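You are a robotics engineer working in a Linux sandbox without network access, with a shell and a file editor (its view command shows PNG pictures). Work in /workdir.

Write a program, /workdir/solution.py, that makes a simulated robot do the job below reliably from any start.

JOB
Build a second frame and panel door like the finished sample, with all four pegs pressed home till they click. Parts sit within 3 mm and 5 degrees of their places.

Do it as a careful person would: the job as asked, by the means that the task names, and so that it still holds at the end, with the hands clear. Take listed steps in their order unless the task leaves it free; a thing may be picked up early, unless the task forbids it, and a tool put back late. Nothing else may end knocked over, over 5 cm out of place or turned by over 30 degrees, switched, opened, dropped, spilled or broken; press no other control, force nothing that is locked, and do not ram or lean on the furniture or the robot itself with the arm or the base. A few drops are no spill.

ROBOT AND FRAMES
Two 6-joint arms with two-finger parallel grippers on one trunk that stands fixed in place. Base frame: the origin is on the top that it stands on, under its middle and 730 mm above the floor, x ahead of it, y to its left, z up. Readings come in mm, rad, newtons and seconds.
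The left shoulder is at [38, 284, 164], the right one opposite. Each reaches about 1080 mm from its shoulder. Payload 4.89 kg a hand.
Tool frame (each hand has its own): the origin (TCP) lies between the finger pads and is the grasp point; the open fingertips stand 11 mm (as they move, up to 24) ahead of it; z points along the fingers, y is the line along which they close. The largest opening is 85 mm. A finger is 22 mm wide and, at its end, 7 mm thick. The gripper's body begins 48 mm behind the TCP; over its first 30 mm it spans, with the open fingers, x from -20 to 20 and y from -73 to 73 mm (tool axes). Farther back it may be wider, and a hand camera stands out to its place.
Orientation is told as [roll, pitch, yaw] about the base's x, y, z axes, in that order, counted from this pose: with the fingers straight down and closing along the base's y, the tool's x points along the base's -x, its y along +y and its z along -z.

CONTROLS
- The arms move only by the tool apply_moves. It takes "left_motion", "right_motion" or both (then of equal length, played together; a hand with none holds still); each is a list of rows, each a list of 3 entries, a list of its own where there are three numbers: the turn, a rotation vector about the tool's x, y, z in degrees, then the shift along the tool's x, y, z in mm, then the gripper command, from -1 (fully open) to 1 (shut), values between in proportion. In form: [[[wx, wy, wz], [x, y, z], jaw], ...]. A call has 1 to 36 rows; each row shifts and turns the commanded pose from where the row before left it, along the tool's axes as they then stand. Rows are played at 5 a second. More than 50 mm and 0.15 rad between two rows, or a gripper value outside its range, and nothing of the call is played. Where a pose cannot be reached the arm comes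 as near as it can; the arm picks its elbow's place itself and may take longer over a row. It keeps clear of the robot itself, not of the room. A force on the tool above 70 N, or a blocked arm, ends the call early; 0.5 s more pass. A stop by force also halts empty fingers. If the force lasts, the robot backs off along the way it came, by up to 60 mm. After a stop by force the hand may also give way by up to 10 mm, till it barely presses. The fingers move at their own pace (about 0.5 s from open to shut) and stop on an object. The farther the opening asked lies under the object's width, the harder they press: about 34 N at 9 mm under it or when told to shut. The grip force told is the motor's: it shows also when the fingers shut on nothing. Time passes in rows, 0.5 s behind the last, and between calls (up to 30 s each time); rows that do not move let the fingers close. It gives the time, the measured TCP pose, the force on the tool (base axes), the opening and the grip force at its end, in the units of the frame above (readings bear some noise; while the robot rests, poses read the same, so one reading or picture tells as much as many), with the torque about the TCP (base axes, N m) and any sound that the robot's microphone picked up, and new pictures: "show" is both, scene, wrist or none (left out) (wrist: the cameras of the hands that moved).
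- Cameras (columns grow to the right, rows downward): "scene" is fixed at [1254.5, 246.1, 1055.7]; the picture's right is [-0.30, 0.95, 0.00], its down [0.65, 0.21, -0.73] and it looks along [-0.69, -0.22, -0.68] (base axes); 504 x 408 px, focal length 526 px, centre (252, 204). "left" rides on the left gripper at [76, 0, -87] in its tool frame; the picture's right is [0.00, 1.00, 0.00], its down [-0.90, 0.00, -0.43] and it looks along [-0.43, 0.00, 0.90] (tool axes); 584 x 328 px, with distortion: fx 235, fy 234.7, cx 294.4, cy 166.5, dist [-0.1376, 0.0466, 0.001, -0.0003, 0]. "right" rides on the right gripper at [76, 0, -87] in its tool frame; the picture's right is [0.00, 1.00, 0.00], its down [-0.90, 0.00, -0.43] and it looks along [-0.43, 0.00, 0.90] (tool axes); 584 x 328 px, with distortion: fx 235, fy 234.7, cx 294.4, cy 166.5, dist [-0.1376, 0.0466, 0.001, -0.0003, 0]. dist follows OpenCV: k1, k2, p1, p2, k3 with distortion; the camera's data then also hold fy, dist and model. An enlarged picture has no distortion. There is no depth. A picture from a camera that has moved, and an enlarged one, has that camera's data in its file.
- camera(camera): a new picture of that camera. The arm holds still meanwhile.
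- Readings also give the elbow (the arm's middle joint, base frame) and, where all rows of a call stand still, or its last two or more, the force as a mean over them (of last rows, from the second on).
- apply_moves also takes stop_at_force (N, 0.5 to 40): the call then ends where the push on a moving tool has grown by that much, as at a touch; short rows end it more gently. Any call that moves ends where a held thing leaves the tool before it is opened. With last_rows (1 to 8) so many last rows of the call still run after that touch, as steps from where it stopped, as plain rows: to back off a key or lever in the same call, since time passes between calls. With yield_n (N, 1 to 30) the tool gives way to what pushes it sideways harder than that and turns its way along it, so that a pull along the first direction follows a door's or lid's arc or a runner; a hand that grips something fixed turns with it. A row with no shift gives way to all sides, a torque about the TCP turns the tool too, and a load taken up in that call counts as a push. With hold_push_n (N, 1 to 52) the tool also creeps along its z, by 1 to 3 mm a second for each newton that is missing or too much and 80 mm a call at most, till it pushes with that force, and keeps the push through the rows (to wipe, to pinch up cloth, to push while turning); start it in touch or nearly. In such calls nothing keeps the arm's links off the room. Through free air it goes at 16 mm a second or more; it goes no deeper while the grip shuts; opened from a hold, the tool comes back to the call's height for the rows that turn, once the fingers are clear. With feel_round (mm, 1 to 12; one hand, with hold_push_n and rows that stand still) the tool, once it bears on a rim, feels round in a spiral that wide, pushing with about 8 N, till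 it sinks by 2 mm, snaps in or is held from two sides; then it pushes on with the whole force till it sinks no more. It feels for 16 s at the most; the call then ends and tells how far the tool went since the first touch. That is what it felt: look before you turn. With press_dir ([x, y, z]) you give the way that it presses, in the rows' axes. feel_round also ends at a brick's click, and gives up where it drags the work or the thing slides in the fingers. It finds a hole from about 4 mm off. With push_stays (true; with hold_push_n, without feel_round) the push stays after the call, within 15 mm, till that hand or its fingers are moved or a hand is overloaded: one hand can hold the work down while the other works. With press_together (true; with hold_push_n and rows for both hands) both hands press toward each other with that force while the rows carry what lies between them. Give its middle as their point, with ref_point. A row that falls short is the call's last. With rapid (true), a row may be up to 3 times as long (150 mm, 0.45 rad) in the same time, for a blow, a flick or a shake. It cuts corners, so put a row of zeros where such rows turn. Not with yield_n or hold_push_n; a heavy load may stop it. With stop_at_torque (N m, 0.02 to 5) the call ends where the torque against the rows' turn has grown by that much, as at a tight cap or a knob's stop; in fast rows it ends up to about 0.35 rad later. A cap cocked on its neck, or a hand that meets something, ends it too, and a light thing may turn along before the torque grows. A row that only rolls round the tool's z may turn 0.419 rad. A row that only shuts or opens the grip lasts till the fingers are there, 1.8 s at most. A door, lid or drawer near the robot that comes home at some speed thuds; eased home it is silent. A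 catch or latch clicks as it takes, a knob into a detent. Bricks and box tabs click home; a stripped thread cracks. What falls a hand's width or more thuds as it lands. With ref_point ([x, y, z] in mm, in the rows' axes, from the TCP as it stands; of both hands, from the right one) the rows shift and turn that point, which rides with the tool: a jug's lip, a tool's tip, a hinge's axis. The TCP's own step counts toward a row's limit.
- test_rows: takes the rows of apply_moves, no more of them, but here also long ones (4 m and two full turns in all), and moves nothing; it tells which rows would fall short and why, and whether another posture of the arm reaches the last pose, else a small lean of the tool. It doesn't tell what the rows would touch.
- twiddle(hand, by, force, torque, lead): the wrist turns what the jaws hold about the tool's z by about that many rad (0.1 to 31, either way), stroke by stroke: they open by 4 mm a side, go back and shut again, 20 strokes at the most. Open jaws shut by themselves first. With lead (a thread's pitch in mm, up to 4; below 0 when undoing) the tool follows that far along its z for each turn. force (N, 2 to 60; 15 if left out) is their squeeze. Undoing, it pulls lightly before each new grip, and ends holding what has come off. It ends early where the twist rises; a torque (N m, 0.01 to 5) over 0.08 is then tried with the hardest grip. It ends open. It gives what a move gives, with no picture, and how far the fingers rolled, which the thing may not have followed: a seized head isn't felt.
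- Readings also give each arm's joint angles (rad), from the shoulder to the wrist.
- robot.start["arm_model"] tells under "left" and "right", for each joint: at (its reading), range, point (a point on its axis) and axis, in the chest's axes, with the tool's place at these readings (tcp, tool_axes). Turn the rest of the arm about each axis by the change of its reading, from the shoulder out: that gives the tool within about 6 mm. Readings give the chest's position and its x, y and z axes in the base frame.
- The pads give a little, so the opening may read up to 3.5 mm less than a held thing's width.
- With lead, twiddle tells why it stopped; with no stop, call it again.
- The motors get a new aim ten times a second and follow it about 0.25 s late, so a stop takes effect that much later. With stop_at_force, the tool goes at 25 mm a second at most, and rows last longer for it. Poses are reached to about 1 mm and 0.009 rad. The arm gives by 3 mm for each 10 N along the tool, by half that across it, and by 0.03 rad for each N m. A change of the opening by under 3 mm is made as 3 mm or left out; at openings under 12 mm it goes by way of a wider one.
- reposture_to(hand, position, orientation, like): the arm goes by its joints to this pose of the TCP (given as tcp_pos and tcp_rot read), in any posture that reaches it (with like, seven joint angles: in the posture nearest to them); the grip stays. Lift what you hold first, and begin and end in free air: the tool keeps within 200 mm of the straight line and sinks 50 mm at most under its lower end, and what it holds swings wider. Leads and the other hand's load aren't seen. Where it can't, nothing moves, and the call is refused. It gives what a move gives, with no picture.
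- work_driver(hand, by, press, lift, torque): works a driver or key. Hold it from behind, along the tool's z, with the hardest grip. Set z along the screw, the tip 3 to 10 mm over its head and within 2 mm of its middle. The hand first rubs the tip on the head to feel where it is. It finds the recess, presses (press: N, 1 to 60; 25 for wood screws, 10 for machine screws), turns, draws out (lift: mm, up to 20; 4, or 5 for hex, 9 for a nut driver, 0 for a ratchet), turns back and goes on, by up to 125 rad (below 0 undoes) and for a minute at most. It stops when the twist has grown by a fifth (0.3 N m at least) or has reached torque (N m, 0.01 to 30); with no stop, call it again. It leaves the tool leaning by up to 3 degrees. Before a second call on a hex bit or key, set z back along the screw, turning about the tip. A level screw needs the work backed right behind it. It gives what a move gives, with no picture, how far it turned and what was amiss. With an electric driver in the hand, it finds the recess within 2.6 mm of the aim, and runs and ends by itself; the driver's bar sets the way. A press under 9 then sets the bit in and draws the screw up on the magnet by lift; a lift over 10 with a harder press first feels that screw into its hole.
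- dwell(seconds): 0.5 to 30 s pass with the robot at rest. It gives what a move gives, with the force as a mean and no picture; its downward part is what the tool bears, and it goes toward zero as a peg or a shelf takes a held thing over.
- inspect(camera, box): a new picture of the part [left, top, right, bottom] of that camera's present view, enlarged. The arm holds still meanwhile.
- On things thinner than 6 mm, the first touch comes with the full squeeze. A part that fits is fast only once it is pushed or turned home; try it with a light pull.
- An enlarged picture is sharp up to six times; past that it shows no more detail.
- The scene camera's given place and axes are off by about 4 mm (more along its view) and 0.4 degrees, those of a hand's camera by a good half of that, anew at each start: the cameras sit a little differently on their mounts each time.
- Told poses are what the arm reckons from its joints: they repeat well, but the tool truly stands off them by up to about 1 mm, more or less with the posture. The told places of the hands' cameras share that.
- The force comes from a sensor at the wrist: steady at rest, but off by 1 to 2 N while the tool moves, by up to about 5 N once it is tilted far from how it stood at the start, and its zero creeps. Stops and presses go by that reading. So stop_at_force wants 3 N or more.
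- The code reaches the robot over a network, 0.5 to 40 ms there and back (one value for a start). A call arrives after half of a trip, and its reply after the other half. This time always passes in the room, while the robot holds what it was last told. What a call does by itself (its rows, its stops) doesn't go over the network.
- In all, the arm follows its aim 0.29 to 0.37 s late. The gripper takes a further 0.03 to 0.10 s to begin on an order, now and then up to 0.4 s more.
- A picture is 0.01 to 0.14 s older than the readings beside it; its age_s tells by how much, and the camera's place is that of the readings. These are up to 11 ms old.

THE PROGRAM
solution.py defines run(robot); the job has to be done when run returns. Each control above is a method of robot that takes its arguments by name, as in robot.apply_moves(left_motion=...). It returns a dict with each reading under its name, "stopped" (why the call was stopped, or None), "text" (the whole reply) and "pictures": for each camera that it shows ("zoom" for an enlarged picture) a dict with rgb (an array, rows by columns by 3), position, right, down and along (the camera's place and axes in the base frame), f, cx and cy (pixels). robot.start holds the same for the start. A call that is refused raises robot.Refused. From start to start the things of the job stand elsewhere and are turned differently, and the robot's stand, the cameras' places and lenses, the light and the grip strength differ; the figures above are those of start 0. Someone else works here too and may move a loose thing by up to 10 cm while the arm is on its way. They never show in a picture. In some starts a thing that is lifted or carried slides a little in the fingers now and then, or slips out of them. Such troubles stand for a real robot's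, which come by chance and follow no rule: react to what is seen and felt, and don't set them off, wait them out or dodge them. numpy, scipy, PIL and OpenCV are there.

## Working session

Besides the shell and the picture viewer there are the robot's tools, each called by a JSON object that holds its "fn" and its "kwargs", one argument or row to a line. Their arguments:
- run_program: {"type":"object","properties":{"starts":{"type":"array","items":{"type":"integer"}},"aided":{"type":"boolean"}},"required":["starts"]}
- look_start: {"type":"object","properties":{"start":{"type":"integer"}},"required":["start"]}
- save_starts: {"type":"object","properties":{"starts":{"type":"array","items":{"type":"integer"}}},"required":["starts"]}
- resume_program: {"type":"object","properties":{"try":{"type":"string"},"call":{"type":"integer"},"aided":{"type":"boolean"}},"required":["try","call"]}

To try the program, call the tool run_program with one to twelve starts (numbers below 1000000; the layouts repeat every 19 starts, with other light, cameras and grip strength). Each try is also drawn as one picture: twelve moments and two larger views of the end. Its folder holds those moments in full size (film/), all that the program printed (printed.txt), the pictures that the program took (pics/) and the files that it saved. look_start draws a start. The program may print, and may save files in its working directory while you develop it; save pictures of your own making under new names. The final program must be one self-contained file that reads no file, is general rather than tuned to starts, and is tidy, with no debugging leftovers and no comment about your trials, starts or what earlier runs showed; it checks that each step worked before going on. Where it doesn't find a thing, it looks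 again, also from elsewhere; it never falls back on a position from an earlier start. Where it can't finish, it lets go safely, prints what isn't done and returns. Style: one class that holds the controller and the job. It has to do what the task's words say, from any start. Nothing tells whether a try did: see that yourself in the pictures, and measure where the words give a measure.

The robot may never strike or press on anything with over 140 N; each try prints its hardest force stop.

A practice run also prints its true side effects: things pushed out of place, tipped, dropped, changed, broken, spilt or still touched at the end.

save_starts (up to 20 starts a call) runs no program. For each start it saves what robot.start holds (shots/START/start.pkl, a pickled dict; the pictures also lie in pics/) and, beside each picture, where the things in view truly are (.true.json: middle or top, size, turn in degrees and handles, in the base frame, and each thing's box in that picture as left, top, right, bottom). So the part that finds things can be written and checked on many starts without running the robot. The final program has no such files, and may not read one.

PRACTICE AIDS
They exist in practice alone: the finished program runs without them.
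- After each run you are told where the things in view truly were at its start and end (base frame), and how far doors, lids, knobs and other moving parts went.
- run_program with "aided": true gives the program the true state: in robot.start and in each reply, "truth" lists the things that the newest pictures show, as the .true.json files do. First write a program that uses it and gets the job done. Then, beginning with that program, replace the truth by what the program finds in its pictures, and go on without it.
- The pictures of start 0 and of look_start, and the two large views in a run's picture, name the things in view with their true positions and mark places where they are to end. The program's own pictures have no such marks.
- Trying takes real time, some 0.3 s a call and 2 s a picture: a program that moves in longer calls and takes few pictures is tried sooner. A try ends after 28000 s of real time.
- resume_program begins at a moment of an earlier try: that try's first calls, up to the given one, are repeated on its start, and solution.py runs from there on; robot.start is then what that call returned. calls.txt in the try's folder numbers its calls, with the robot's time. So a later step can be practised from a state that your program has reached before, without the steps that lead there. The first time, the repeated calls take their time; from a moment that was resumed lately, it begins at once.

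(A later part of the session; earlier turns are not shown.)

View /workdir/dev/m.png

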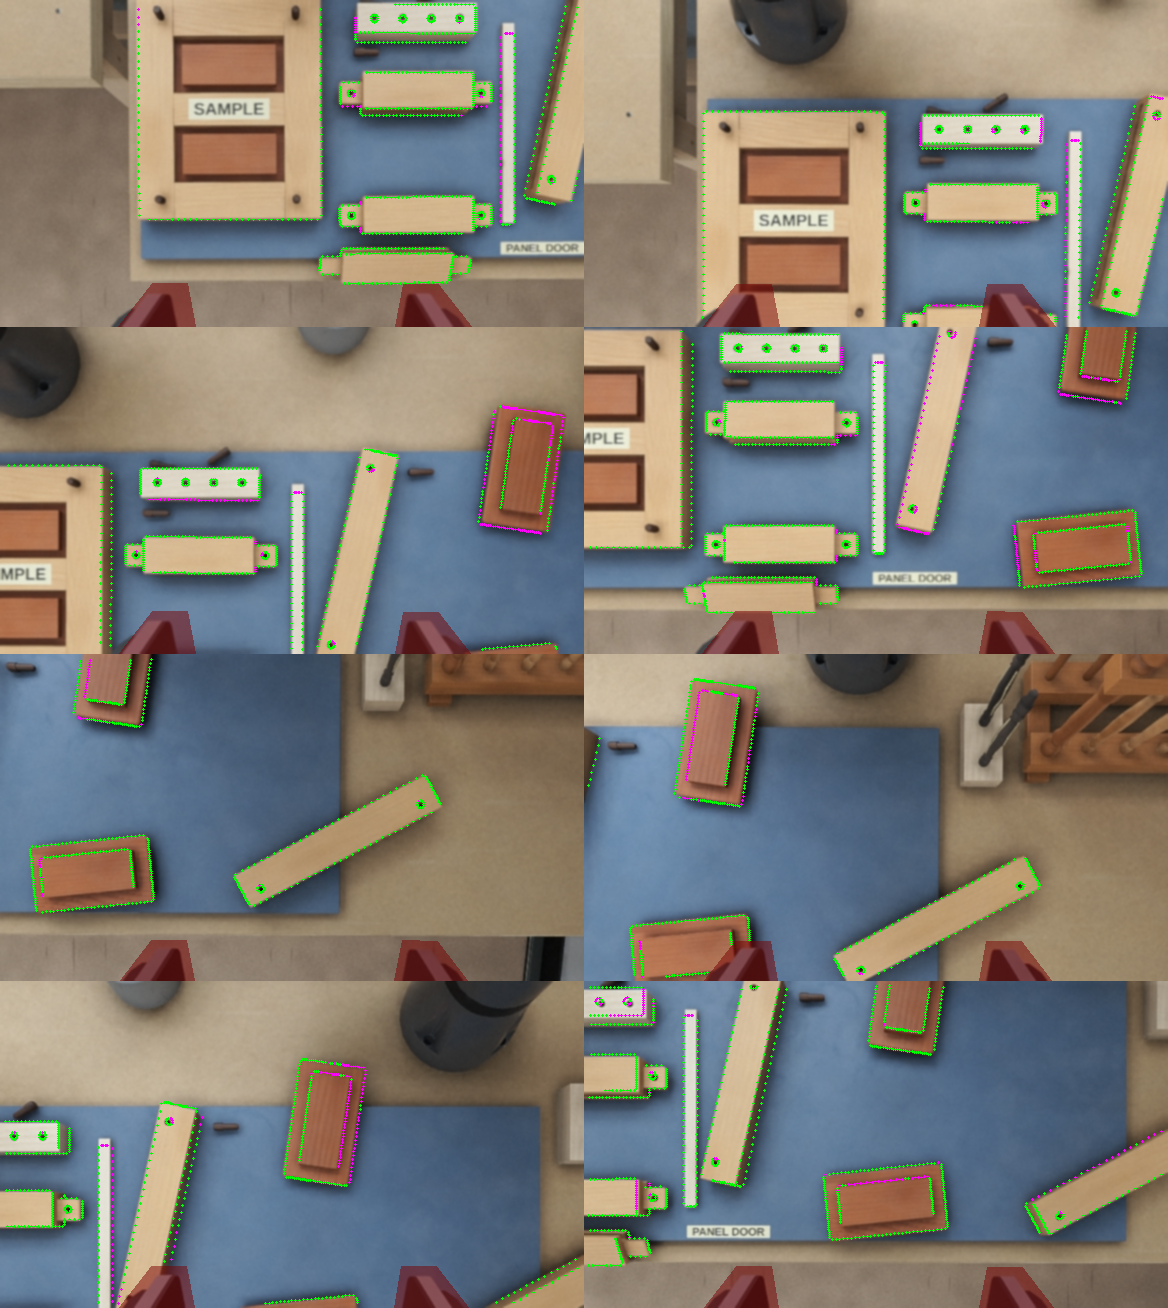

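```bash
cd /workdir && ls -la . src dev dev/data runs | head -120 && cat src/00_head.py src/10_geom.py
```

```text
.:
total 40
drwxr-xr-x  8 agent agent 4096 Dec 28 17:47 .
drwxr-xr-x 22 root  root  4096 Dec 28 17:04 ..
drwxr-xr-x  3 agent agent 4096 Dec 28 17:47 dev
drwxr-xr-x  2 agent agent 4096 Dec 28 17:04 pics
drwxr-xr-x 26 agent agent 4096 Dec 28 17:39 runs
drwxr-xr-x 21 agent agent 4096 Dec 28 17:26 shots
-rw-r--r--  1 agent agent 5521 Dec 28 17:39 solution.py
drwxr-xr-x  2 agent agent 4096 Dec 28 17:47 src
drwxr-xr-x  3 agent agent 4096 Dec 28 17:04 start0

dev:
total 10716
drwxr-xr-x 3 agent agent    4096 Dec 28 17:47 .
drwxr-xr-x 8 agent agent    4096 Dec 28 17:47 ..
-rw-r--r-- 1 agent agent    4257 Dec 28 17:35 base.py
-rw-r--r-- 1 agent agent    1221 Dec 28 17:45 col.py
-rw-r--r-- 1 agent agent    3360 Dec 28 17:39 core.py
drwxr-xr-x 2 agent agent    4096 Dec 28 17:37 data
-rw-r--r-- 1 agent agent 1417526 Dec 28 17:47 m.png
-rw-r--r-- 1 agent agent 2887600 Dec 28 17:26 m0.png
-rw-r--r-- 1 agent agent 2988565 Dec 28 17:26 m1.png
-rw-r--r-- 1 agent agent 1839675 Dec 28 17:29 m2.png
-rw-r--r-- 1 agent agent    2395 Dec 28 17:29 meas.py
-rw-r--r-- 1 agent agent     775 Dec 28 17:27 mont.py
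-rw-r--r-- 1 agent agent    1573 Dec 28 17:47 off.py
-rw-r--r-- 1 agent agent    1304 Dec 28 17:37 pegs.py
-rw-r--r-- 1 agent agent 1777744 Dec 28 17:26 s0.png
-rw-r--r-- 1 agent agent    1079 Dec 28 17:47 t1.py

dev/data:
total 86104
drwxr-xr-x 2 agent agent    4096 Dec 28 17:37 .
drwxr-xr-x 3 agent agent    4096 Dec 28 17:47 ..
-rw-r--r-- 1 agent agent 4637776 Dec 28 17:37 s0.pkl
-rw-r--r-- 1 agent agent 4634301 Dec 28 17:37 s1.pkl
-rw-r--r-- 1 agent agent 4635918 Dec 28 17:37 s10.pkl
-rw-r--r-- 1 agent agent 4634748 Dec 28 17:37 s11.pkl
-rw-r--r-- 1 agent agent 4634421 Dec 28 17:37 s12.pkl
-rw-r--r-- 1 agent agent 4634919 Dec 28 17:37 s13.pkl
-rw-r--r-- 1 agent agent 4637554 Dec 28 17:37 s14.pkl
-rw-r--r-- 1 agent agent 4633641 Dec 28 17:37 s15.pkl
-rw-r--r-- 1 agent agent 4635114 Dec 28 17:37 s16.pkl
-rw-r--r-- 1 agent agent 4634866 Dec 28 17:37 s17.pkl
-rw-r--r-- 1 agent agent 4634073 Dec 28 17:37 s18.pkl
-rw-r--r-- 1 agent agent 4632786 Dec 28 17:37 s2.pkl
-rw-r--r-- 1 agent agent 4637380 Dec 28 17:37 s3.pkl
-rw-r--r-- 1 agent agent 4637712 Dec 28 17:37 s4.pkl
-rw-r--r-- 1 agent agent 4633645 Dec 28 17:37 s5.pkl
-rw-r--r-- 1 agent agent 4631714 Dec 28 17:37 s6.pkl
-rw-r--r-- 1 agent agent 4636386 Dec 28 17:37 s7.pkl
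-rw-r--r-- 1 agent agent 4632536 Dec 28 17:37 s8.pkl
-rw-r--r-- 1 agent agent 4634047 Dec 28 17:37 s9.pkl
-rw-r--r-- 1 agent agent   56562 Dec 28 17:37 truth.pkl

runs:
total 104
drwxr-xr-x 26 agent agent 4096 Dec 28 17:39 .
drwxr-xr-x  8 agent agent 4096 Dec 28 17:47 ..
drwxr-xr-x  3 agent agent 4096 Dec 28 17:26 002_start1
drwxr-xr-x  4 agent agent 4096 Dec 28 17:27 003_start0
drwxr-xr-x  4 agent agent 4096 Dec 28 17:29 004_start0
drwxr-xr-x  4 agent agent 4096 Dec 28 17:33 005_start13
drwxr-xr-x  4 agent agent 4096 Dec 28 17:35 006_start0
drwxr-xr-x  4 agent agent 4096 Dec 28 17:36 007_start1
drwxr-xr-x  4 agent agent 4096 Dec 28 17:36 007_start2
drwxr-xr-x  4 agent agent 4096 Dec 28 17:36 007_start3
drwxr-xr-x  4 agent agent 4096 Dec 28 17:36 007_start4
drwxr-xr-x  4 agent agent 4096 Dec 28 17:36 007_start5
drwxr-xr-x  4 agent agent 4096 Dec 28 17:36 007_start6
drwxr-xr-x  4 agent agent 4096 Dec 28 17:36 007_start7
drwxr-xr-x  4 agent agent 4096 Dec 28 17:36 007_start8
drwxr-xr-x  4 agent agent 4096 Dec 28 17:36 007_start9
drwxr-xr-x  4 agent agent 4096 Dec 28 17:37 008_start10
drwxr-xr-x  4 agent agent 4096 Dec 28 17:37 008_start11
drwxr-xr-x  4 agent agent 4096 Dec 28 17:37 008_start12
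drwxr-xr-x  4 agent agent 4096 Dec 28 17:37 008_start13
drwxr-xr-x  4 agent agent 4096 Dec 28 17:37 008_start14
drwxr-xr-x  4 agent agent 4096 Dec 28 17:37 008_start15
drwxr-xr-x  4 agent agent 4096 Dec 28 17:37 008_start16
drwxr-xr-x  4 agent agent 4096 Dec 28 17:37 008_start17
drwxr-xr-x  4 agent agent 4096 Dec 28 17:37 008_start18
drwxr-xr-x  4 agent agent 4096 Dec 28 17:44 009_start11

src:
total 36
drwxr-xr-x 2 agent agent  4096 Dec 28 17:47 .
drwxr-xr-x 8 agent agent  4096 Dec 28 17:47 ..
-rw-r--r-- 1 agent agent  1673 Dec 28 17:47 00_head.py
-rw-r--r-- 1 agent agent  3060 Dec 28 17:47 10_geom.py
-rw-r--r-- 1 agent agent 16895 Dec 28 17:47 20_vision.py
"""Builds a frame and panel door from loose parts, against the fence of the parts board.

Lengths are in mm, angles in degrees and forces in N, in the robot's base frame.
A part's own frame has x along its length, y across it (a single groove faces +y) and z up.
"""
import itertools
import math
from types import SimpleNamespace

import cv2
import numpy as np
from scipy.spatial.transform import Rotation

HANDS = ("left", "right")
UP = np.array([0.0, 0.0, 1.0])

BOARD_TOP = 11.0
PART_MID = 22.0
PART_TOP = 33.0

# Each kind is a union of boxes about its middle (the first is what the jaws take), with holes
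# (x, y, z of the rim), its colour, and the height of its middle when it lies on the board.
KINDS = {
    "stile": dict(boxes=[(272, 45, 22)], holes=[(-113.5, 8.5, 11), (113.5, 8.5, 11)], tint="pine", mid=PART_MID),
    "wide rail": dict(boxes=[(138, 45, 22), (194, 27, 6)], holes=[(-83, 0, 3), (83, 0, 3)], tint="pine", mid=PART_MID),
    "narrow rail": dict(boxes=[(138, 40, 22), (194, 22, 6)], holes=[], tint="pine", mid=PART_MID),
    "panel": dict(boxes=[(117, 50, 22), (152, 85, 6)], holes=[], tint="red", mid=PART_MID),
    "sample": dict(boxes=[(272, 228, 22)], holes=[], tint="pine", mid=PART_MID),
    "block": dict(boxes=[(150, 36, 18)], holes=[(x, 0, 9) for x in (-54, -18, 18, 54)], tint="white", mid=20.0),
    "fence": dict(boxes=[(250, 15, 5)], holes=[], tint="white", mid=13.5),
    "peg": dict(boxes=[(33, 10, 10)], holes=[], tint="dark", mid=15.5),
}
HOLE_RADIUS = 4.3
# The peg's radius along its x, from the head to the tip.
PEG_PROFILE = [(-16.5, 4.0), (-14.8, 5.0), (-4.5, 5.0), (-4.49, 4.0), (13.3, 4.0), (16.5, 2.4)]


class DoorBuilder:
    # ------------------------------------------------------------------ geometry

    @staticmethod
    def turned(yaw, pitch=0.0):
        """The rotation by pitch about y, then by yaw about z."""
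        cy, sy = math.cos(math.radians(yaw)), math.sin(math.radians(yaw))
        cp, sp = math.cos(math.radians(pitch)), math.sin(math.radians(pitch))
        return np.array([[cy * cp, -sy, cy * sp], [sy * cp, cy, sy * sp], [-sp, 0.0, cp]])

    @staticmethod
    def wrap(angle, period=360.0):
        return (angle + period / 2) % period - period / 2

    @staticmethod
    def unit(vectors):
        return vectors / np.maximum(np.linalg.norm(vectors, axis=-1, keepdims=True), 1e-9)

    @staticmethod
    def heading(part):
        return math.degrees(math.atan2(part.rot[1, 0], part.rot[0, 0]))

    def part_at(self, kind, xy, yaw):
        """A part of this kind lying flat on the board."""
        pos = np.array([xy[0], xy[1], KINDS[kind]["mid"]], float)
        return SimpleNamespace(kind=kind, pos=pos, rot=self.turned(yaw), support=0.0)

    @staticmethod
    def copy(part):
        return SimpleNamespace(kind=part.kind, pos=part.pos.copy(), rot=part.rot.copy(), support=part.support)

    @staticmethod
    def boxes(parts):
        """(middle, axes, half sizes) of every box of these parts."""
        return [(p.pos, p.rot, np.array(size) / 2) for p in parts for size in KINDS[p.kind]["boxes"]]

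    @staticmethod
    def corners(box):
        middle, rot, half = box
        return middle + (np.array(list(itertools.product((-1, 1), repeat=3))) * half) @ rot.T

    @staticmethod
    def distance(points, boxes):
        """How far each point is from the nearest box; below zero inside one."""
        nearest = np.full(points.shape[:-1], 1e3)
        for middle, rot, half in boxes:
            beyond = np.abs((points - middle) @ rot) - half
            gap = np.linalg.norm(np.maximum(beyond, 0), axis=-1) + np.minimum(beyond.max(-1), 0)
            nearest = np.minimum(nearest, gap)
        return nearest

    @staticmethod
    def hidden(points, eye, boxes):
        """Which points a box hides from the eye."""
        covered = np.zeros(len(points), bool)
        for middle, rot, half in boxes:
            start = (eye - middle) @ rot
            ray = (points - eye) @ rot
            ray[np.abs(ray) < 1e-9] = 1e-9
            a, b = (-half - start) / ray, (half - start) / ray
            enter, leave = np.minimum(a, b).max(1), np.maximum(a, b).min(1)
            covered |= (enter < leave) & (enter < 1) & (leave > 0)
        return covered

    @staticmethod
    def fingertip(opening):
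        """How far the fingertips stand ahead of the TCP at this opening."""
        return math.sqrt(57.15 ** 2 - (opening / 2 - 5.2) ** 2) - 33.0

    def finger_boxes(self, pos, rot, opening):
        """The two finger pads of a hand at this pose."""
        half = np.array([11.0, 4.0, 19.0])
        return [(pos + rot @ [0, side * (opening / 2 + 4), self.fingertip(opening) - 19], rot, half)
                for side in (-1, 1)]
```

```bash
cd /workdir && cat src/20_vision.py
```

```text
    # ------------------------------------------------------------------ pictures

    def make_view(self, hand, picture, pos, rot, opening):
        """Wraps an enlarged picture: colour balanced on the blue board, with the fingers masked."""
        rgb = cv2.GaussianBlur(picture["rgb"].astype(np.float32), (0, 0), 0.8)
        log = np.log(rgb + 6)
        blue = log[..., 2] - log[..., 0] > 0.2
        if blue.mean() > 0.08:
            r, g, b = np.median(log[blue][::7], axis=0)
            self.balance[hand] = np.array([g - r - 0.24, 0.0, g - b + 0.22], np.float32)
        told = np.array([picture["right"], picture["down"], picture["along"]], float)
        view = SimpleNamespace(hand=hand, rgb=rgb, log=log + self.balance[hand], f=picture["f"],
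                               centre=np.array([picture["cx"], picture["cy"]]) - 0.5,
                               told_eye=np.array(picture["position"], float),
                               told_axes=Rotation.from_matrix(told).as_matrix())
        self.remount(view)
        view.clear = np.ones(rgb.shape[:2], np.uint8)
        links = [(pos + rot @ [0, side * (opening / 2 + 17), self.fingertip(opening) - 52], rot, np.array([13, 17, 17]))
                 for side in (-1, 1)]
        for middle, axes, half in self.finger_boxes(pos, rot, opening) + links:
            self.fill(view.clear, view, (middle, axes, half + 2.5), 0)
        return view

    def remount(self, view):
        """Applies the measured error of the camera's mount to the place that the robot told."""
        shift, turn = np.split(self.mount[view.hand], 2)
        view.eye = view.told_eye + shift @ view.told_axes
        view.axes = Rotation.from_rotvec(turn).as_matrix().T @ view.told_axes

    @staticmethod
    def project(view, points):
        local = (points - view.eye) @ view.axes.T
        return view.f * local[..., :2] / np.maximum(local[..., 2:], 1.0) + view.centre

    def rays(self, view, pixels):
        flat = (pixels - view.centre) / view.f
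        return self.unit(np.concatenate([flat, np.ones_like(flat[..., :1])], -1) @ view.axes)

    def on_plane(self, view, pixels, height):
        ray = self.rays(view, np.asarray(pixels, float))
        return view.eye + ray * (height - view.eye[2]) / ray[..., 2:]

    @staticmethod
    def sample(image, pixels):
        pixels = np.atleast_2d(pixels).astype(np.float32)
        if pixels.ndim == 2:
            return cv2.remap(image, pixels[None], None, cv2.INTER_LINEAR)[0]
        return cv2.remap(image, pixels, None, cv2.INTER_LINEAR)

    def fill(self, image, view, box, value):
        outline = np.clip(self.project(view, self.corners(box)), -5000, 5000)
        cv2.fillConvexPoly(image, cv2.convexHull(np.round(outline).astype(np.int32)), value)

    @staticmethod
    def tinted(log, tint):
        """Where log colours have this tint, and a level that is higher inside such a thing than round it."""
        red, warm = log[..., 0] - log[..., 1], log[..., 0] - log[..., 2]
        if tint == "red":
            return red > 0.31, 1.5 * red
        if tint == "white":
            return (warm > -0.15) & (warm < 0.29), log[..., 2]
        return (warm > 0.14) & (red < 0.33), log[..., 0]

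    # ------------------------------------------------------------------ finding parts

    def outline_maps(self, views, tint, height, middle, reach, cell):
        """Seen from above at this height: where a tint lies, and the inward flow over its edges."""
        xs, ys = (np.arange(m - r, m + r + cell / 2, cell) for m, r in zip(middle, reach))
        grid = np.stack(np.broadcast_arrays(xs[None], ys[:, None], height), -1)
        total = np.zeros((3,) + grid.shape[:2], np.float32)
        count = np.zeros(grid.shape[:2], np.float32)
        for view in views:
            pixels = self.project(view, grid)
            seen = cv2.erode(self.sample(view.clear, pixels), np.ones((5, 5), np.uint8)).astype(np.float32)
            inside, level = self.tinted(self.sample(view.log, pixels), tint)
            slope = np.array(np.gradient(cv2.GaussianBlur(level, (0, 0), 0.9)))
            slope /= np.maximum(np.hypot(*slope), 0.07)
            total += seen * np.concatenate([slope, inside[None]])
            count += seen
        total /= np.maximum(count, 1)
        flow = -(np.gradient(total[0], axis=0) + np.gradient(total[1], axis=1))
        return cv2.GaussianBlur(flow, (0, 0), 0.7), total[2]

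    def candidates(self, views, kind, middle, reach, most):
        """The best places for a flat part of this kind, by how well its outline and colour match."""
        cell, spec = 2.0, KINDS[kind]
        shapes = spec["boxes"][-1:] if kind == "panel" else spec["boxes"]
        flow, inside = self.outline_maps(views, spec["tint"], spec["mid"] + shapes[0][2] / 2, middle, reach, cell)
        sizes = [(round(length / cell), round(width / cell)) for length, width, _ in shapes]
        perimeter = 2 * (sizes[-1][0] + sizes[0][1])
        centre = (np.array(flow.shape[::-1]) - 1) / 2
        found = []
        for yaw in range(0, 180, 2):
            warp = cv2.getRotationMatrix2D(centre, yaw, 1.0)
            span = np.abs(warp[:, :2]) @ centre
            warp[:, 2] += span - centre
            canvas = tuple(int(2 * s) + 1 for s in span)
            turned = cv2.warpAffine(flow, warp, canvas)
            score = sum(cv2.boxFilter(turned, -1, size, normalize=False) for size in sizes)
            if len(sizes) == 2:
                score -= cv2.boxFilter(turned, -1, (sizes[0][0], sizes[1][1]), normalize=False)
            filled = cv2.boxFilter(cv2.warpAffine(inside, warp, canvas), -1, sizes[0])
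            score *= np.minimum(filled / (0.6 if kind == "sample" else 0.9), 1) ** 2 / perimeter
            for _ in range(most):
                _, best, _, spot = cv2.minMaxLoc(score)
                xy = middle + ((np.array(spot) - 0.5 * (1 - np.array(sizes[0]) % 2) - span) @ warp[:, :2]) * cell
                found.append((best, xy, yaw))
                cv2.circle(score, spot, 12, 0.0, -1)
        kept = []
        for best, xy, yaw in sorted(found, key=lambda entry: -entry[0]):
            if best > 0.2 and len(kept) < most and all(np.linalg.norm(xy - p.pos[:2]) > 24 for p in kept):
                kept.append(self.part_at(kind, xy, yaw))
        return kept

    def edge_table(self, kind):
        """Points along the edges of a kind, with their direction and the two faces that meet there."""
        if kind not in self.edge_tables:
            rows, axes = [], np.eye(3)
            for size in KINDS[kind]["boxes"]:
                for i, j, k in ((0, 1, 2), (1, 0, 2)):
                    for a, b in itertools.product((-1, 1), repeat=2):
                        base = (a * axes[j] + b * axes[k]) * size / 2
                        for t in np.linspace(3 - size[i] / 2, size[i] / 2 - 3, int(min(size[i] / 2.5, 30))):
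                            rows.append((base + t * axes[i], axes[i], a * axes[j], b * axes[k], size))
            for hole in KINDS[kind]["holes"]:
                for angle in range(0, 360, 30):
                    ring = self.turned(angle)
                    rows.append((hole + HOLE_RADIUS * ring[:, 0], ring[:, 1], UP, UP, (99, 99, 99)))
            self.edge_tables[kind] = [np.array(column, float) for column in zip(*rows)]
        return self.edge_tables[kind]

    def outline(self, part, view):
        """Points on the edges that a part shows in this view: place, direction and the way out of the part."""
        eye = (view.eye - part.pos) @ part.rot
        if part.kind == "peg":
            points, along, outward = self.peg_outline(eye)
        else:
            points, along, first, second, size = self.edge_table(part.kind)
            sight = eye - points
            scale = view.f / np.sum(sight ** 2, 1)
            wide_first = np.sum(first * sight, 1) * np.sum(np.abs(second) * size, 1) * scale
            wide_second = np.sum(second * sight, 1) * np.sum(np.abs(first) * size, 1) * scale
            outward = first + second
            merged = (np.minimum(wide_first, wide_second) > 0) & (np.minimum(wide_first, wide_second) < 4)
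            own = [(np.zeros(3), np.eye(3), np.array(box) / 2) for box in KINDS[part.kind]["boxes"]]
            keep = ~merged & ~self.hidden(points + 0.05 * outward, eye, own)
            points, along, outward = points[keep], along[keep], outward[keep]
        return part.pos + points @ part.rot.T, along @ part.rot.T, outward @ part.rot.T

    def edge_hits(self, part, view, others, reach):
        """Looks across each visible edge for the step in colour nearest to it, up to reach mm away.

        Gives the model's points, the normals of the planes of sight through the steps, each point's
        distance from its plane, and how clear each step is.
        """
        points, along, outward = self.outline(part, view)
        pixels = self.project(view, points)
        keep = self.sample(view.clear, pixels) > 0 if len(points) else np.zeros(0, bool)
        keep &= np.all((pixels > 4) & (pixels < np.array(view.clear.shape[::-1]) - 5), axis=1)
        near = [p for p in others if p is not part and np.linalg.norm(p.pos - part.pos) < 350]
        keep &= ~self.hidden(points + 1.0 * outward * [1, 1, 0.2], view.eye, self.boxes(near))
        if keep.sum() < 4:
            return np.zeros((0, 3)), np.zeros((0, 3)), np.zeros(0), np.zeros(0)
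        points, along, pixels = points[keep], along[keep], pixels[keep]
        tangent = self.unit(self.project(view, points + along) - pixels)
        across = tangent[:, ::-1] * [1, -1]
        width = max(reach * view.f / np.median((points - view.eye) @ view.axes[2]), 2.0)
        steps = np.arange(-math.ceil(width) - 2, math.ceil(width) + 3)
        line = pixels[:, None] + steps[None, :, None] * across[:, None]
        profile = sum(self.sample(view.rgb, line + t * tangent[:, None]) for t in (-1.5, 0, 1.5)) / 3
        level = profile.mean(axis=(1, 2))[:, None] + 25
        slope = np.linalg.norm(profile[:, 2:] - profile[:, :-2], axis=2) / level
        before, here, after = slope[:, :-2], slope[:, 1:-1], slope[:, 2:]
        merit = np.sqrt(here) * ((here >= before) & (here > after)) * np.exp(-0.7 * (steps[2:-2] / width) ** 2)
        pick = np.arange(len(points)), merit.argmax(1)
        bend = np.minimum(before[pick] - 2 * here[pick] + after[pick], -1e-6)
        offset = steps[2:-2][pick[1]] + np.clip(0.5 * (before[pick] - after[pick]) / bend, -0.5, 0.5)
        normals = self.unit(np.cross(self.rays(view, pixels + offset[:, None] * across), along))
        clear = np.clip((here[pick] - 0.03) / 0.07, 0, 1) * (merit[pick] > 0)
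        return points, normals, np.sum(normals * (points - view.eye), 1), clear

    def fit(self, parts, views, others=(), reaches=(5, 3, 2, 1.2, 1.2), tilt=False, hand=None):
        """Moves the parts (and, if a hand is named, its camera's mount) till their edges match the views."""
        scene = list(parts) + list(others)
        size = 6 * len(parts) + 6
        for reach in reaches:
            system, pull = np.zeros((size, size)), np.zeros(size)
            for n, part in enumerate(parts):
                own = np.r_[6 * n:6 * n + 6, size - 6:size]
                agree = shown = 0.0
                for view in views:
                    points, normals, gaps, clear = self.edge_hits(part, view, scene, reach)
                    weight = clear / (1 + (gaps / (0.35 * reach)) ** 2) ** 2
                    slopes = np.hstack([normals, np.cross(points - part.pos, normals), -normals @ view.axes.T,
                                        -np.cross(points - view.eye, normals) @ view.axes.T])
                    system[np.ix_(own, own)] += slopes.T @ (slopes * weight[:, None])
                    pull[own] -= slopes.T @ (gaps * weight)
                    grain = np.linalg.norm(part.pos - view.eye) / view.f
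                    agree += np.sum(clear * (np.abs(gaps) < max(0.6, 1.3 * grain)))
                    shown += len(gaps)
                part.support = agree / max(shown, 25)
                stiff, off = self.lying_prior(part, tilt)
                system[own[:6], own[:6]] += stiff
                pull[own[:6]] -= stiff * off
            loose = np.array([0.3] * 3 + [1e5] * 3) if hand else np.full(6, 1e14)
            system[-6:, -6:] += np.diag(loose)
            if hand:
                pull[-6:] -= loose * self.mount[hand]
            step = np.linalg.solve(system, pull).reshape(-1, 6)
            for part, change in zip(parts, step):
                part.pos = part.pos + change[:3]
                part.rot = Rotation.from_rotvec(change[3:]).as_matrix() @ part.rot
            if hand:
                self.mount[hand] = self.mount[hand] + step[-1]
                for view in views:
                    self.remount(view)
        return parts[0]

    @staticmethod
    def lying_prior(part, tilt):
        """How firmly each of a part's six freedoms is drawn toward lying flat, and how far off it is."""
        lean = np.cross(UP, part.rot[:, 2])
        off = np.array([0, 0, part.pos[2] - KINDS[part.kind]["mid"], lean[0], lean[1], 0])
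        if part.kind == "peg":
            return np.array([0.1, 0.1, 0.5, 60, 60, 10]), np.zeros(6)
        if tilt:
            return np.array([0.1, 0.1, 0.3, 150, 150, 100]), off * 0.2
        return np.array([0.1, 0.1, 5.0, 1e8, 1e8, 100]), off

    def peg_outline(self, eye):
        """A peg's outline in its own frame, seen from this eye."""
        axis = np.array([1.0, 0.0, 0.0])
        side = self.unit(np.cross(axis, eye))
        front = np.cross(side, axis)
        stations, radii = np.array(PEG_PROFILE).T
        rows = []
        for x in np.r_[np.linspace(-14, -6, 7), np.linspace(-1.5, 12.5, 10), 14.2, 15.4]:
            radius = np.interp(x, stations, radii)
            for way in (side, -side):
                rows.append((x * axis + radius * way, axis - 0.5 * way * (x > 13.3), way))
        for x, radius in (PEG_PROFILE[0], PEG_PROFILE[-1]):
            back = -front if (eye[0] - x) * x > 0 else front
            for angle in np.linspace(-0.7, 0.7, 7):
                spoke = -back * math.cos(angle) + side * math.sin(angle)
                spoke = spoke if (eye[0] - x) * x < 0 else -back * -math.cos(angle) + side * math.sin(angle)
                rows.append((x * axis + radius * spoke, np.cross(axis, spoke), np.sign(x) * axis))
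        points, along, outward = (np.array(column) for column in zip(*rows))
        return points, self.unit(along), outward

    def settle(self, guess, views, others):
        """The pose of a part near this guess: flat if that explains the views, else tilted."""
        flats = [self.copy(guess)]
        if guess.kind == "stile":
            flats.append(self.copy(guess))
            flats[1].rot = self.turned(180) @ guess.rot
        for part in flats:
            self.fit([part], views, others)
        best = max(flats, key=lambda part: part.support)
        if best.support < 0.8 and guess.kind in ("stile", "wide rail", "narrow rail", "panel"):
            tilts = []
            for roll, pitch in ((0, 0), (18, 0), (-18, 0), (0, 7), (0, -7)):
                for flat in flats:
                    part = self.copy(flat)
                    part.rot = flat.rot @ Rotation.from_euler("xy", [roll, pitch], degrees=True).as_matrix()
                    tilts.append(self.fit([part], views, others, (7, 6, 5, 4, 3, 2, 1.5, 1.2, 1.2), tilt=True))
            leaning = max(tilts, key=lambda part: part.support)
            if leaning.support > best.support + 0.06 and leaning.pos[2] > 8:
                return leaning
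        return best

    def overlaps(self, part, others):
        """Whether a good share of this part lies where one of the others is."""
        length, width, _ = KINDS[part.kind]["boxes"][0]
        spots = np.array([[x * length, y * width, 0] for x in np.linspace(-0.45, 0.45, 9) for y in (-0.3, 0, 0.3)])
        return np.mean(self.distance(part.pos + spots @ part.rot.T, self.boxes(others)) < 0) > 0.3

    def find(self, views, kinds, wanted, middle, reach, known):
        """The best supported parts of these look-alike kinds that do not lie where a known thing is."""
        found = []
        for guess in self.candidates(views, kinds[0], middle, reach, wanted + 5):
            if not self.overlaps(guess, known):
                fits = [self.settle(self.part_at(kind, guess.pos, self.heading(guess)), views, known) for kind in kinds]
                found.append(max(fits, key=lambda part: part.support))
                if sum(part.support > 0.7 for part in found) >= wanted:
                    break
        kept = []
        for part in sorted(found, key=lambda part: -part.support):
            if part.support > 0.5 and len(kept) < wanted and not self.overlaps(part, list(known) + kept):
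                kept.append(part)
        return kept
```

```bash
cd /workdir && cat dev/off.py dev/t1.py dev/core.py dev/base.py dev/mont.py
```

```text
import pickle,numpy as np,cv2,glob,time,sys
from PIL import Image
ns={}
exec(compile(''.join(open(f).read() for f in sorted(glob.glob('/workdir/src/*.py'))),'all','exec'),ns)
DB=ns['DoorBuilder']; KINDS=ns['KINDS']
def blank():
    b=DB.__new__(DB); b.balance={h:np.zeros(3,np.float32) for h in ('left','right')}; b.mount={h:np.zeros(6) for h in ('left','right')}; b.edge_tables={}
    return b
def draw(b,view,parts,sc=1):
    im=cv2.resize(np.clip(view.rgb,0,255).astype(np.uint8),None,fx=sc,fy=sc,interpolation=cv2.INTER_CUBIC)
    for p in parts:
        P,N,g,c=b.edge_hits(p,view,parts,1.5)
        grain=np.linalg.norm(p.pos-view.eye)/view.f
        for q,gg,cc in zip(b.project(view,P),g,c):
            col=(0,255,0) if cc>.5 and abs(gg)<max(.6,1.3*grain) else (255,0,255)
            cv2.circle(im,tuple(int(round(x)) for x in (q+.5)*sc-.5),1,col,-1)
    m=cv2.resize(view.clear,None,fx=sc,fy=sc)==0; im[m]=im[m]//2+np.array([60,0,0],np.uint8)
    return im
def mont(ims,cols,name='/workdir/dev/m.png'):
    H=max(i.shape[0] for i in ims);W=max(i.shape[1] for i in ims); rows=-(-len(ims)//cols)
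    M=np.zeros((rows*H,cols*W,3),np.uint8)
    for k,i in enumerate(ims): M[k//cols*H:k//cols*H+i.shape[0],k%cols*W:k%cols*W+i.shape[1]]=i
    Image.fromarray(M).save(name)
NAME={'stile':'stile','wide rail':'wide','narrow rail':'narrow','panel':'raised','sample':'sample','block':'peg block','peg':'dark peg'}
def survey(i):
    b=blank(); D=pickle.load(open(f'/workdir/dev/data/s{i}.pkl','rb'))
    return b,[b.make_view(d['hand'],d['pic'],*d['pose'],85) for d in D]
import sys; sys.path.insert(0,'/workdir/dev')
from off import *
T=pickle.load(open('/workdir/dev/data/truth.pkl','rb'))
for i in [int(a) for a in sys.argv[1:]]:
    b,V=survey(i); t0=time.time(); known=[]
    for kinds,n in ((['sample'],1),(['block'],1),(['stile'],2),(['wide rail','narrow rail'],3),(['panel'],2),(['fence'],1)):
        known+=b.find(V,kinds,n,np.array([350.,0]),(290,760),known)
    out=[]
    for p in known:
        if p.kind=='fence': out.append('fence %s %.1f s%.2f'%(p.pos.round(1),b.heading(p),p.support)); continue
        t=min((t for t in T[i] if NAME[p.kind] in t['name']),key=lambda t:np.linalg.norm(t['centre']-p.pos))
        e=p.pos-t['centre']; dy=b.wrap(b.heading(p)-t['yaw']-(90 if p.kind=='stile' else 0)*-1,360 if p.kind=='stile' else 180)
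        tl=np.degrees(np.arccos(min(1,p.rot[2,2])))
        out.append('%s e%.0f y%.0f %ss%.2f'%(p.kind[:3],np.hypot(*e[:2]),dy,'T%.0f/%d '%(tl,t['tilt']) if tl>.5 or t['tilt'] else '',p.support))
    print(i,len(known),'%.0fs'%(time.time()-t0),' | '.join(out))
mont([draw(b,v,known,1) for v in V],2)
import math, pickle
import numpy as np
from scipy.spatial.transform import Rotation as Rot
R0 = np.diag([-1.0, 1.0, -1.0])
def axes(yaw=0, pitch=0):
    return Rot.from_euler('xyz', [0, pitch, yaw], degrees=True).as_matrix() @ R0
def wrap(a): return (a+180)%360-180
def tip(w): return math.sqrt(57.15**2-(37.3-(85-w)/2)**2)-32.9
class Core:
    def __init__(s, robot):
        s.r=robot; s.last=robot.start
        s.open={h:min(85,s.last[h+'_opening']) for h in ('left','right')}
        s.cmd={h:s.meas(h) for h in s.open}
    def meas(s,h):
        p=np.array(s.last[h+'_tcp_pos'],float); R=Rot.from_euler('xyz', s.last[h+'_tcp_rot']).as_matrix() @ R0
        return p,R
    def angles(s,h):
        p,R=s.cmd[h]
        yaw=math.degrees(math.atan2(-R[0,1],R[1,1])); pitch=math.degrees(math.atan2(R[2,0],-R[2,2]))
        q=s.last[h+'_joint angles']; ref=math.degrees(q[6]-q[0])*(1 if h=='left' else -1)
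        return ref+wrap(yaw-ref),pitch
    def rows(s,h,way,step):
        p,R=s.cmd[h]; yaw,pitch=s.angles(h); out=[]
        for P,Y,T in way:
            P=np.array(P,float); Y=yaw if Y is None else Y; T=pitch if T is None else T
            n=max(1,math.ceil(np.linalg.norm(P-p)/step),math.ceil(math.hypot(Y-yaw,T-pitch)/7.5))
            p0=p
            for i in range(1,n+1):
                q=p0+(P-p0)*i/n; S=axes(yaw+(Y-yaw)*i/n,pitch+(T-pitch)*i/n)
                out.append([np.degrees(Rot.from_matrix(R.T@S).as_rotvec()).tolist(),(R.T@(q-p)).tolist(),1-2*s.open[h]/85])
                p,R=q,S
            yaw,pitch=Y,T
        return out,(p,R)
    def go(s,h,P,yaw=None,pitch=None,opening=None,step=40,tag=None,**kw):
        if opening is not None: s.open[h]=opening
        rows,end=s.rows(h,[(P,yaw,pitch)],step)
        while rows:
            s.last=s.r.apply_moves(**{h+'_motion':rows[:36]},**kw); rows=rows[36:]
            if s.last['stopped']: break
        s.cmd[h]=s.meas(h) if s.last['stopped'] else end
        p,R=s.meas(h)
        extra=[l[:150] for l in s.last['text'].split('\n') if not l.startswith(('left_','right_','chest','t:','left j','right j'))]
        if tag or extra: print(tag,'to',np.round(P,1),'at',p,np.round(np.degrees(Rot.from_matrix(R@end[1].T).as_rotvec()),1),'F',s.last[h+'_wrist_force'],'op',s.last[h+'_opening'],extra)
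        return s.last
    def fine(s,h,P,yaw,pitch,tol=.35):
        s.go(h,P,yaw,pitch)
        for k in range(3):
            p,R=s.meas(h)
            if np.linalg.norm(p-P)<tol*1.5: break
            s.cmd[h]=(p,R); s.go(h,P,yaw,pitch)
    def grip(s,h,w):
        s.open[h]=w; s.last=s.r.apply_moves(**{h+'_motion':[[[0,0,0],[0,0,0],1-2*w/85]]})
        print('grip',w,s.last[h+'_opening'],s.last[h+'_gripper_force'],s.last[h+'_wrist_force'])
    def things(s):
        out={}
        for c in ('scene','left','right'):
            for t in s.r.camera(camera=c)['truth']: out[(t['name'],tuple(t['centre']))]=t
        return list(out.values())
    def find(s,name,near):
        t=sorted([x for x in s.things() if name in x['name']],key=lambda x:np.hypot(x['centre'][0]-near[0],x['centre'][1]-near[1]))[0]
        print('truth',name,t['centre'],t['yaw'],t['tilt']); return np.array(t['centre']),t['yaw'],t['tilt']
    def shot(s,h,name,box=None):
        r=s.r.inspect(camera=h,box=box) if box else s.r.camera(camera=h)
        pickle.dump(r,open(name+'.pkl','wb')); return r
import math, pickle
import numpy as np
from scipy.spatial.transform import Rotation as Rot

R0 = np.diag([-1.0, 1.0, -1.0])
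def rot(yaw=0, pitch=0, roll=0):
    return Rot.from_euler('xyz', [roll, pitch, yaw], degrees=True).as_matrix() @ R0

class Base:
    verbose = False
    def __init__(s, robot):
        s.r = robot; s.last = robot.start
        s.jaw = {h: 1 - 2*min(robot.start[h+'_opening'],85)/85 for h in ('left', 'right')}
        s.n = 0
    def pose(s, h):
        return np.array(s.last[h+'_tcp_pos'], float), Rot.from_euler('xyz', s.last[h+'_tcp_rot']).as_matrix() @ R0
    def rows(s, h, p1, R1, jaw, step=40, turn=0.14, n=None):
        p, R = s.pose(h)
        w = Rot.from_matrix(R.T @ R1).as_rotvec()
        d = np.array(p1, float) - p
        n = n or max(1, math.ceil(np.linalg.norm(d)/step), math.ceil(np.linalg.norm(w)/turn))
        out = []
        for i in range(n):
            Ri = R @ Rot.from_rotvec(w*i/n).as_matrix()
            out.append([np.degrees(w/n).tolist(), (Ri.T @ d/n).tolist(), jaw])
        return out
    def go(s, h, p1, R1=None, opening=None, step=40, turn=0.14, **kw):
        if R1 is None: R1 = s.pose(h)[1]
        if opening is not None: s.jaw[h] = 1 - 2*opening/85
        rows = s.rows(h, p1, R1, s.jaw[h], step, turn)
        while rows:
            s.last = s.r.apply_moves(**{h+'_motion': rows[:36]}, **kw); rows = rows[36:]
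            if s.last['stopped']: print('STOP', s.last['stopped']); break
        p, R = s.pose(h)
        if s.verbose: print("go", h, np.round(p1,1), 'err', np.round(p-p1,1), np.round(np.degrees(Rot.from_matrix(R@R1.T).as_rotvec()),2), 'F', s.last[h+'_wrist_force'], 'op', s.last[h+'_opening'], 't', s.last['t'])
        return s.last
    def save(s, name, obj):
        pickle.dump(obj, open(name+'.pkl','wb'))
    def shot(s, h, name, box=None):
        r = s.r.inspect(camera=h, box=box) if box else s.r.camera(camera=h)
        s.save(name, r)
        return r
    def project(s, pic, P):
        d = np.atleast_2d(np.array(P, float)) - pic['position']
        z = d @ pic['along']; x = d @ pic['right'] / z; y = d @ pic['down'] / z
        if 'dist' in pic:
            k1,k2,p1,p2,k3 = pic['dist']; r2 = x*x+y*y; g = 1+k1*r2+k2*r2*r2+k3*r2**3
            x, y = x*g+2*p1*x*y+p2*(r2+2*x*x), y*g+p1*(r2+2*y*y)+2*p2*x*y
        return np.c_[pic['f']*x+pic['cx'], pic.get('fy',pic['f'])*y+pic['cy']]
    def zoom_at(s, h, name, P, k, pic=None):
        pic = pic or s.r.camera(camera=h)['pictures'][h]
        u, v = s.project(pic, P)[0]
        H, W = pic['rgb'].shape[:2]
        w, hh = W/k, H/k
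        u = min(max(u, w/2), W-w/2); v = min(max(v, hh/2), H-hh/2)
        s.shot(h, name, [int(u-w/2), int(v-hh/2), int(u+w/2), int(v+hh/2)])
        return pic
    def cam_pose(s, C, R):
        return np.array(C) - R @ np.array([76,0,-87.])
    def truth(s, name, near):
        t = [x for x in s.r.camera(camera='scene')['truth'] if x['name']==name]
        t += [x for h in ('left','right') for x in s.r.camera(camera=h)['truth'] if x['name']==name] if not t else []
        t.sort(key=lambda x: np.hypot(x['centre'][0]-near[0], x['centre'][1]-near[1]))
        print('truth', name, t[0]['centre'], t[0]['yaw'], t[0]['tilt'])
        return t[0]
    def all_truth(s, cam='scene'):
        print('ALL', [(x['name'][:8], x['centre'], x['yaw'], x['tilt']) for x in s.r.camera(camera=cam)['truth'] if any(w in x['name'] for w in ('stile','rail','raised','dark'))])
    def grip(s, h, opening):
        s.jaw[h] = 1 - 2*opening/85
        s.last = s.r.apply_moves(**{h+'_motion': [[[0,0,0],[0,0,0],s.jaw[h]]]*2})
        print('grip', opening, s.last[h+'_opening'], s.last[h+'_gripper_force'], s.last[h+'_tcp_pos'], s.last[h+'_wrist_force'])
    def rel(s, h, d, step=3, **kw):
        p, R = s.pose(h); d = np.array(d, float)
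        n = max(1, math.ceil(np.linalg.norm(d)/step))
        s.last = s.r.apply_moves(**{h+'_motion': [[[0,0,0], (R.T@d/n).tolist(), s.jaw[h]]]*n}, **kw)
        extra = [l for l in s.last['text'].split('\n') if not l.startswith(('left','right','chest','t:'))]
        print('rel', d, '->', s.last[h+'_tcp_pos'], s.last[h+'_tcp_rot'], 'F', s.last[h+'_wrist_force'], 'M', s.last[h+'_moment'], s.last['stopped'], extra)
        return s.last
import sys,pickle,numpy as np,cv2
from PIL import Image
def load(f):
    if f.endswith('.pkl'):
        r=pickle.load(open(f,'rb')); return list(r['pictures'].values())[0]['rgb']
    return np.array(Image.open(f).convert('RGB'))
out,cols,sc=sys.argv[1],int(sys.argv[2]),float(sys.argv[3])
ims=[load(f) for f in sys.argv[4:]]
ims=[cv2.resize(i,None,fx=sc,fy=sc,interpolation=cv2.INTER_CUBIC if sc>=1 else cv2.INTER_AREA) for i in ims]
H=max(i.shape[0] for i in ims);W=max(i.shape[1] for i in ims)
rows=-(-len(ims)//cols)
M=np.zeros((rows*H,cols*W,3),np.uint8)
for k,i in enumerate(ims):
    i=i.copy(); cv2.putText(i,sys.argv[4+k].split('/')[-1][:-4],(3,14),0,.5,(255,255,0),1)
    M[k//cols*H:k//cols*H+i.shape[0],k%cols*W:k%cols*W+i.shape[1]]=i
Image.fromarray(M).save(out)
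```

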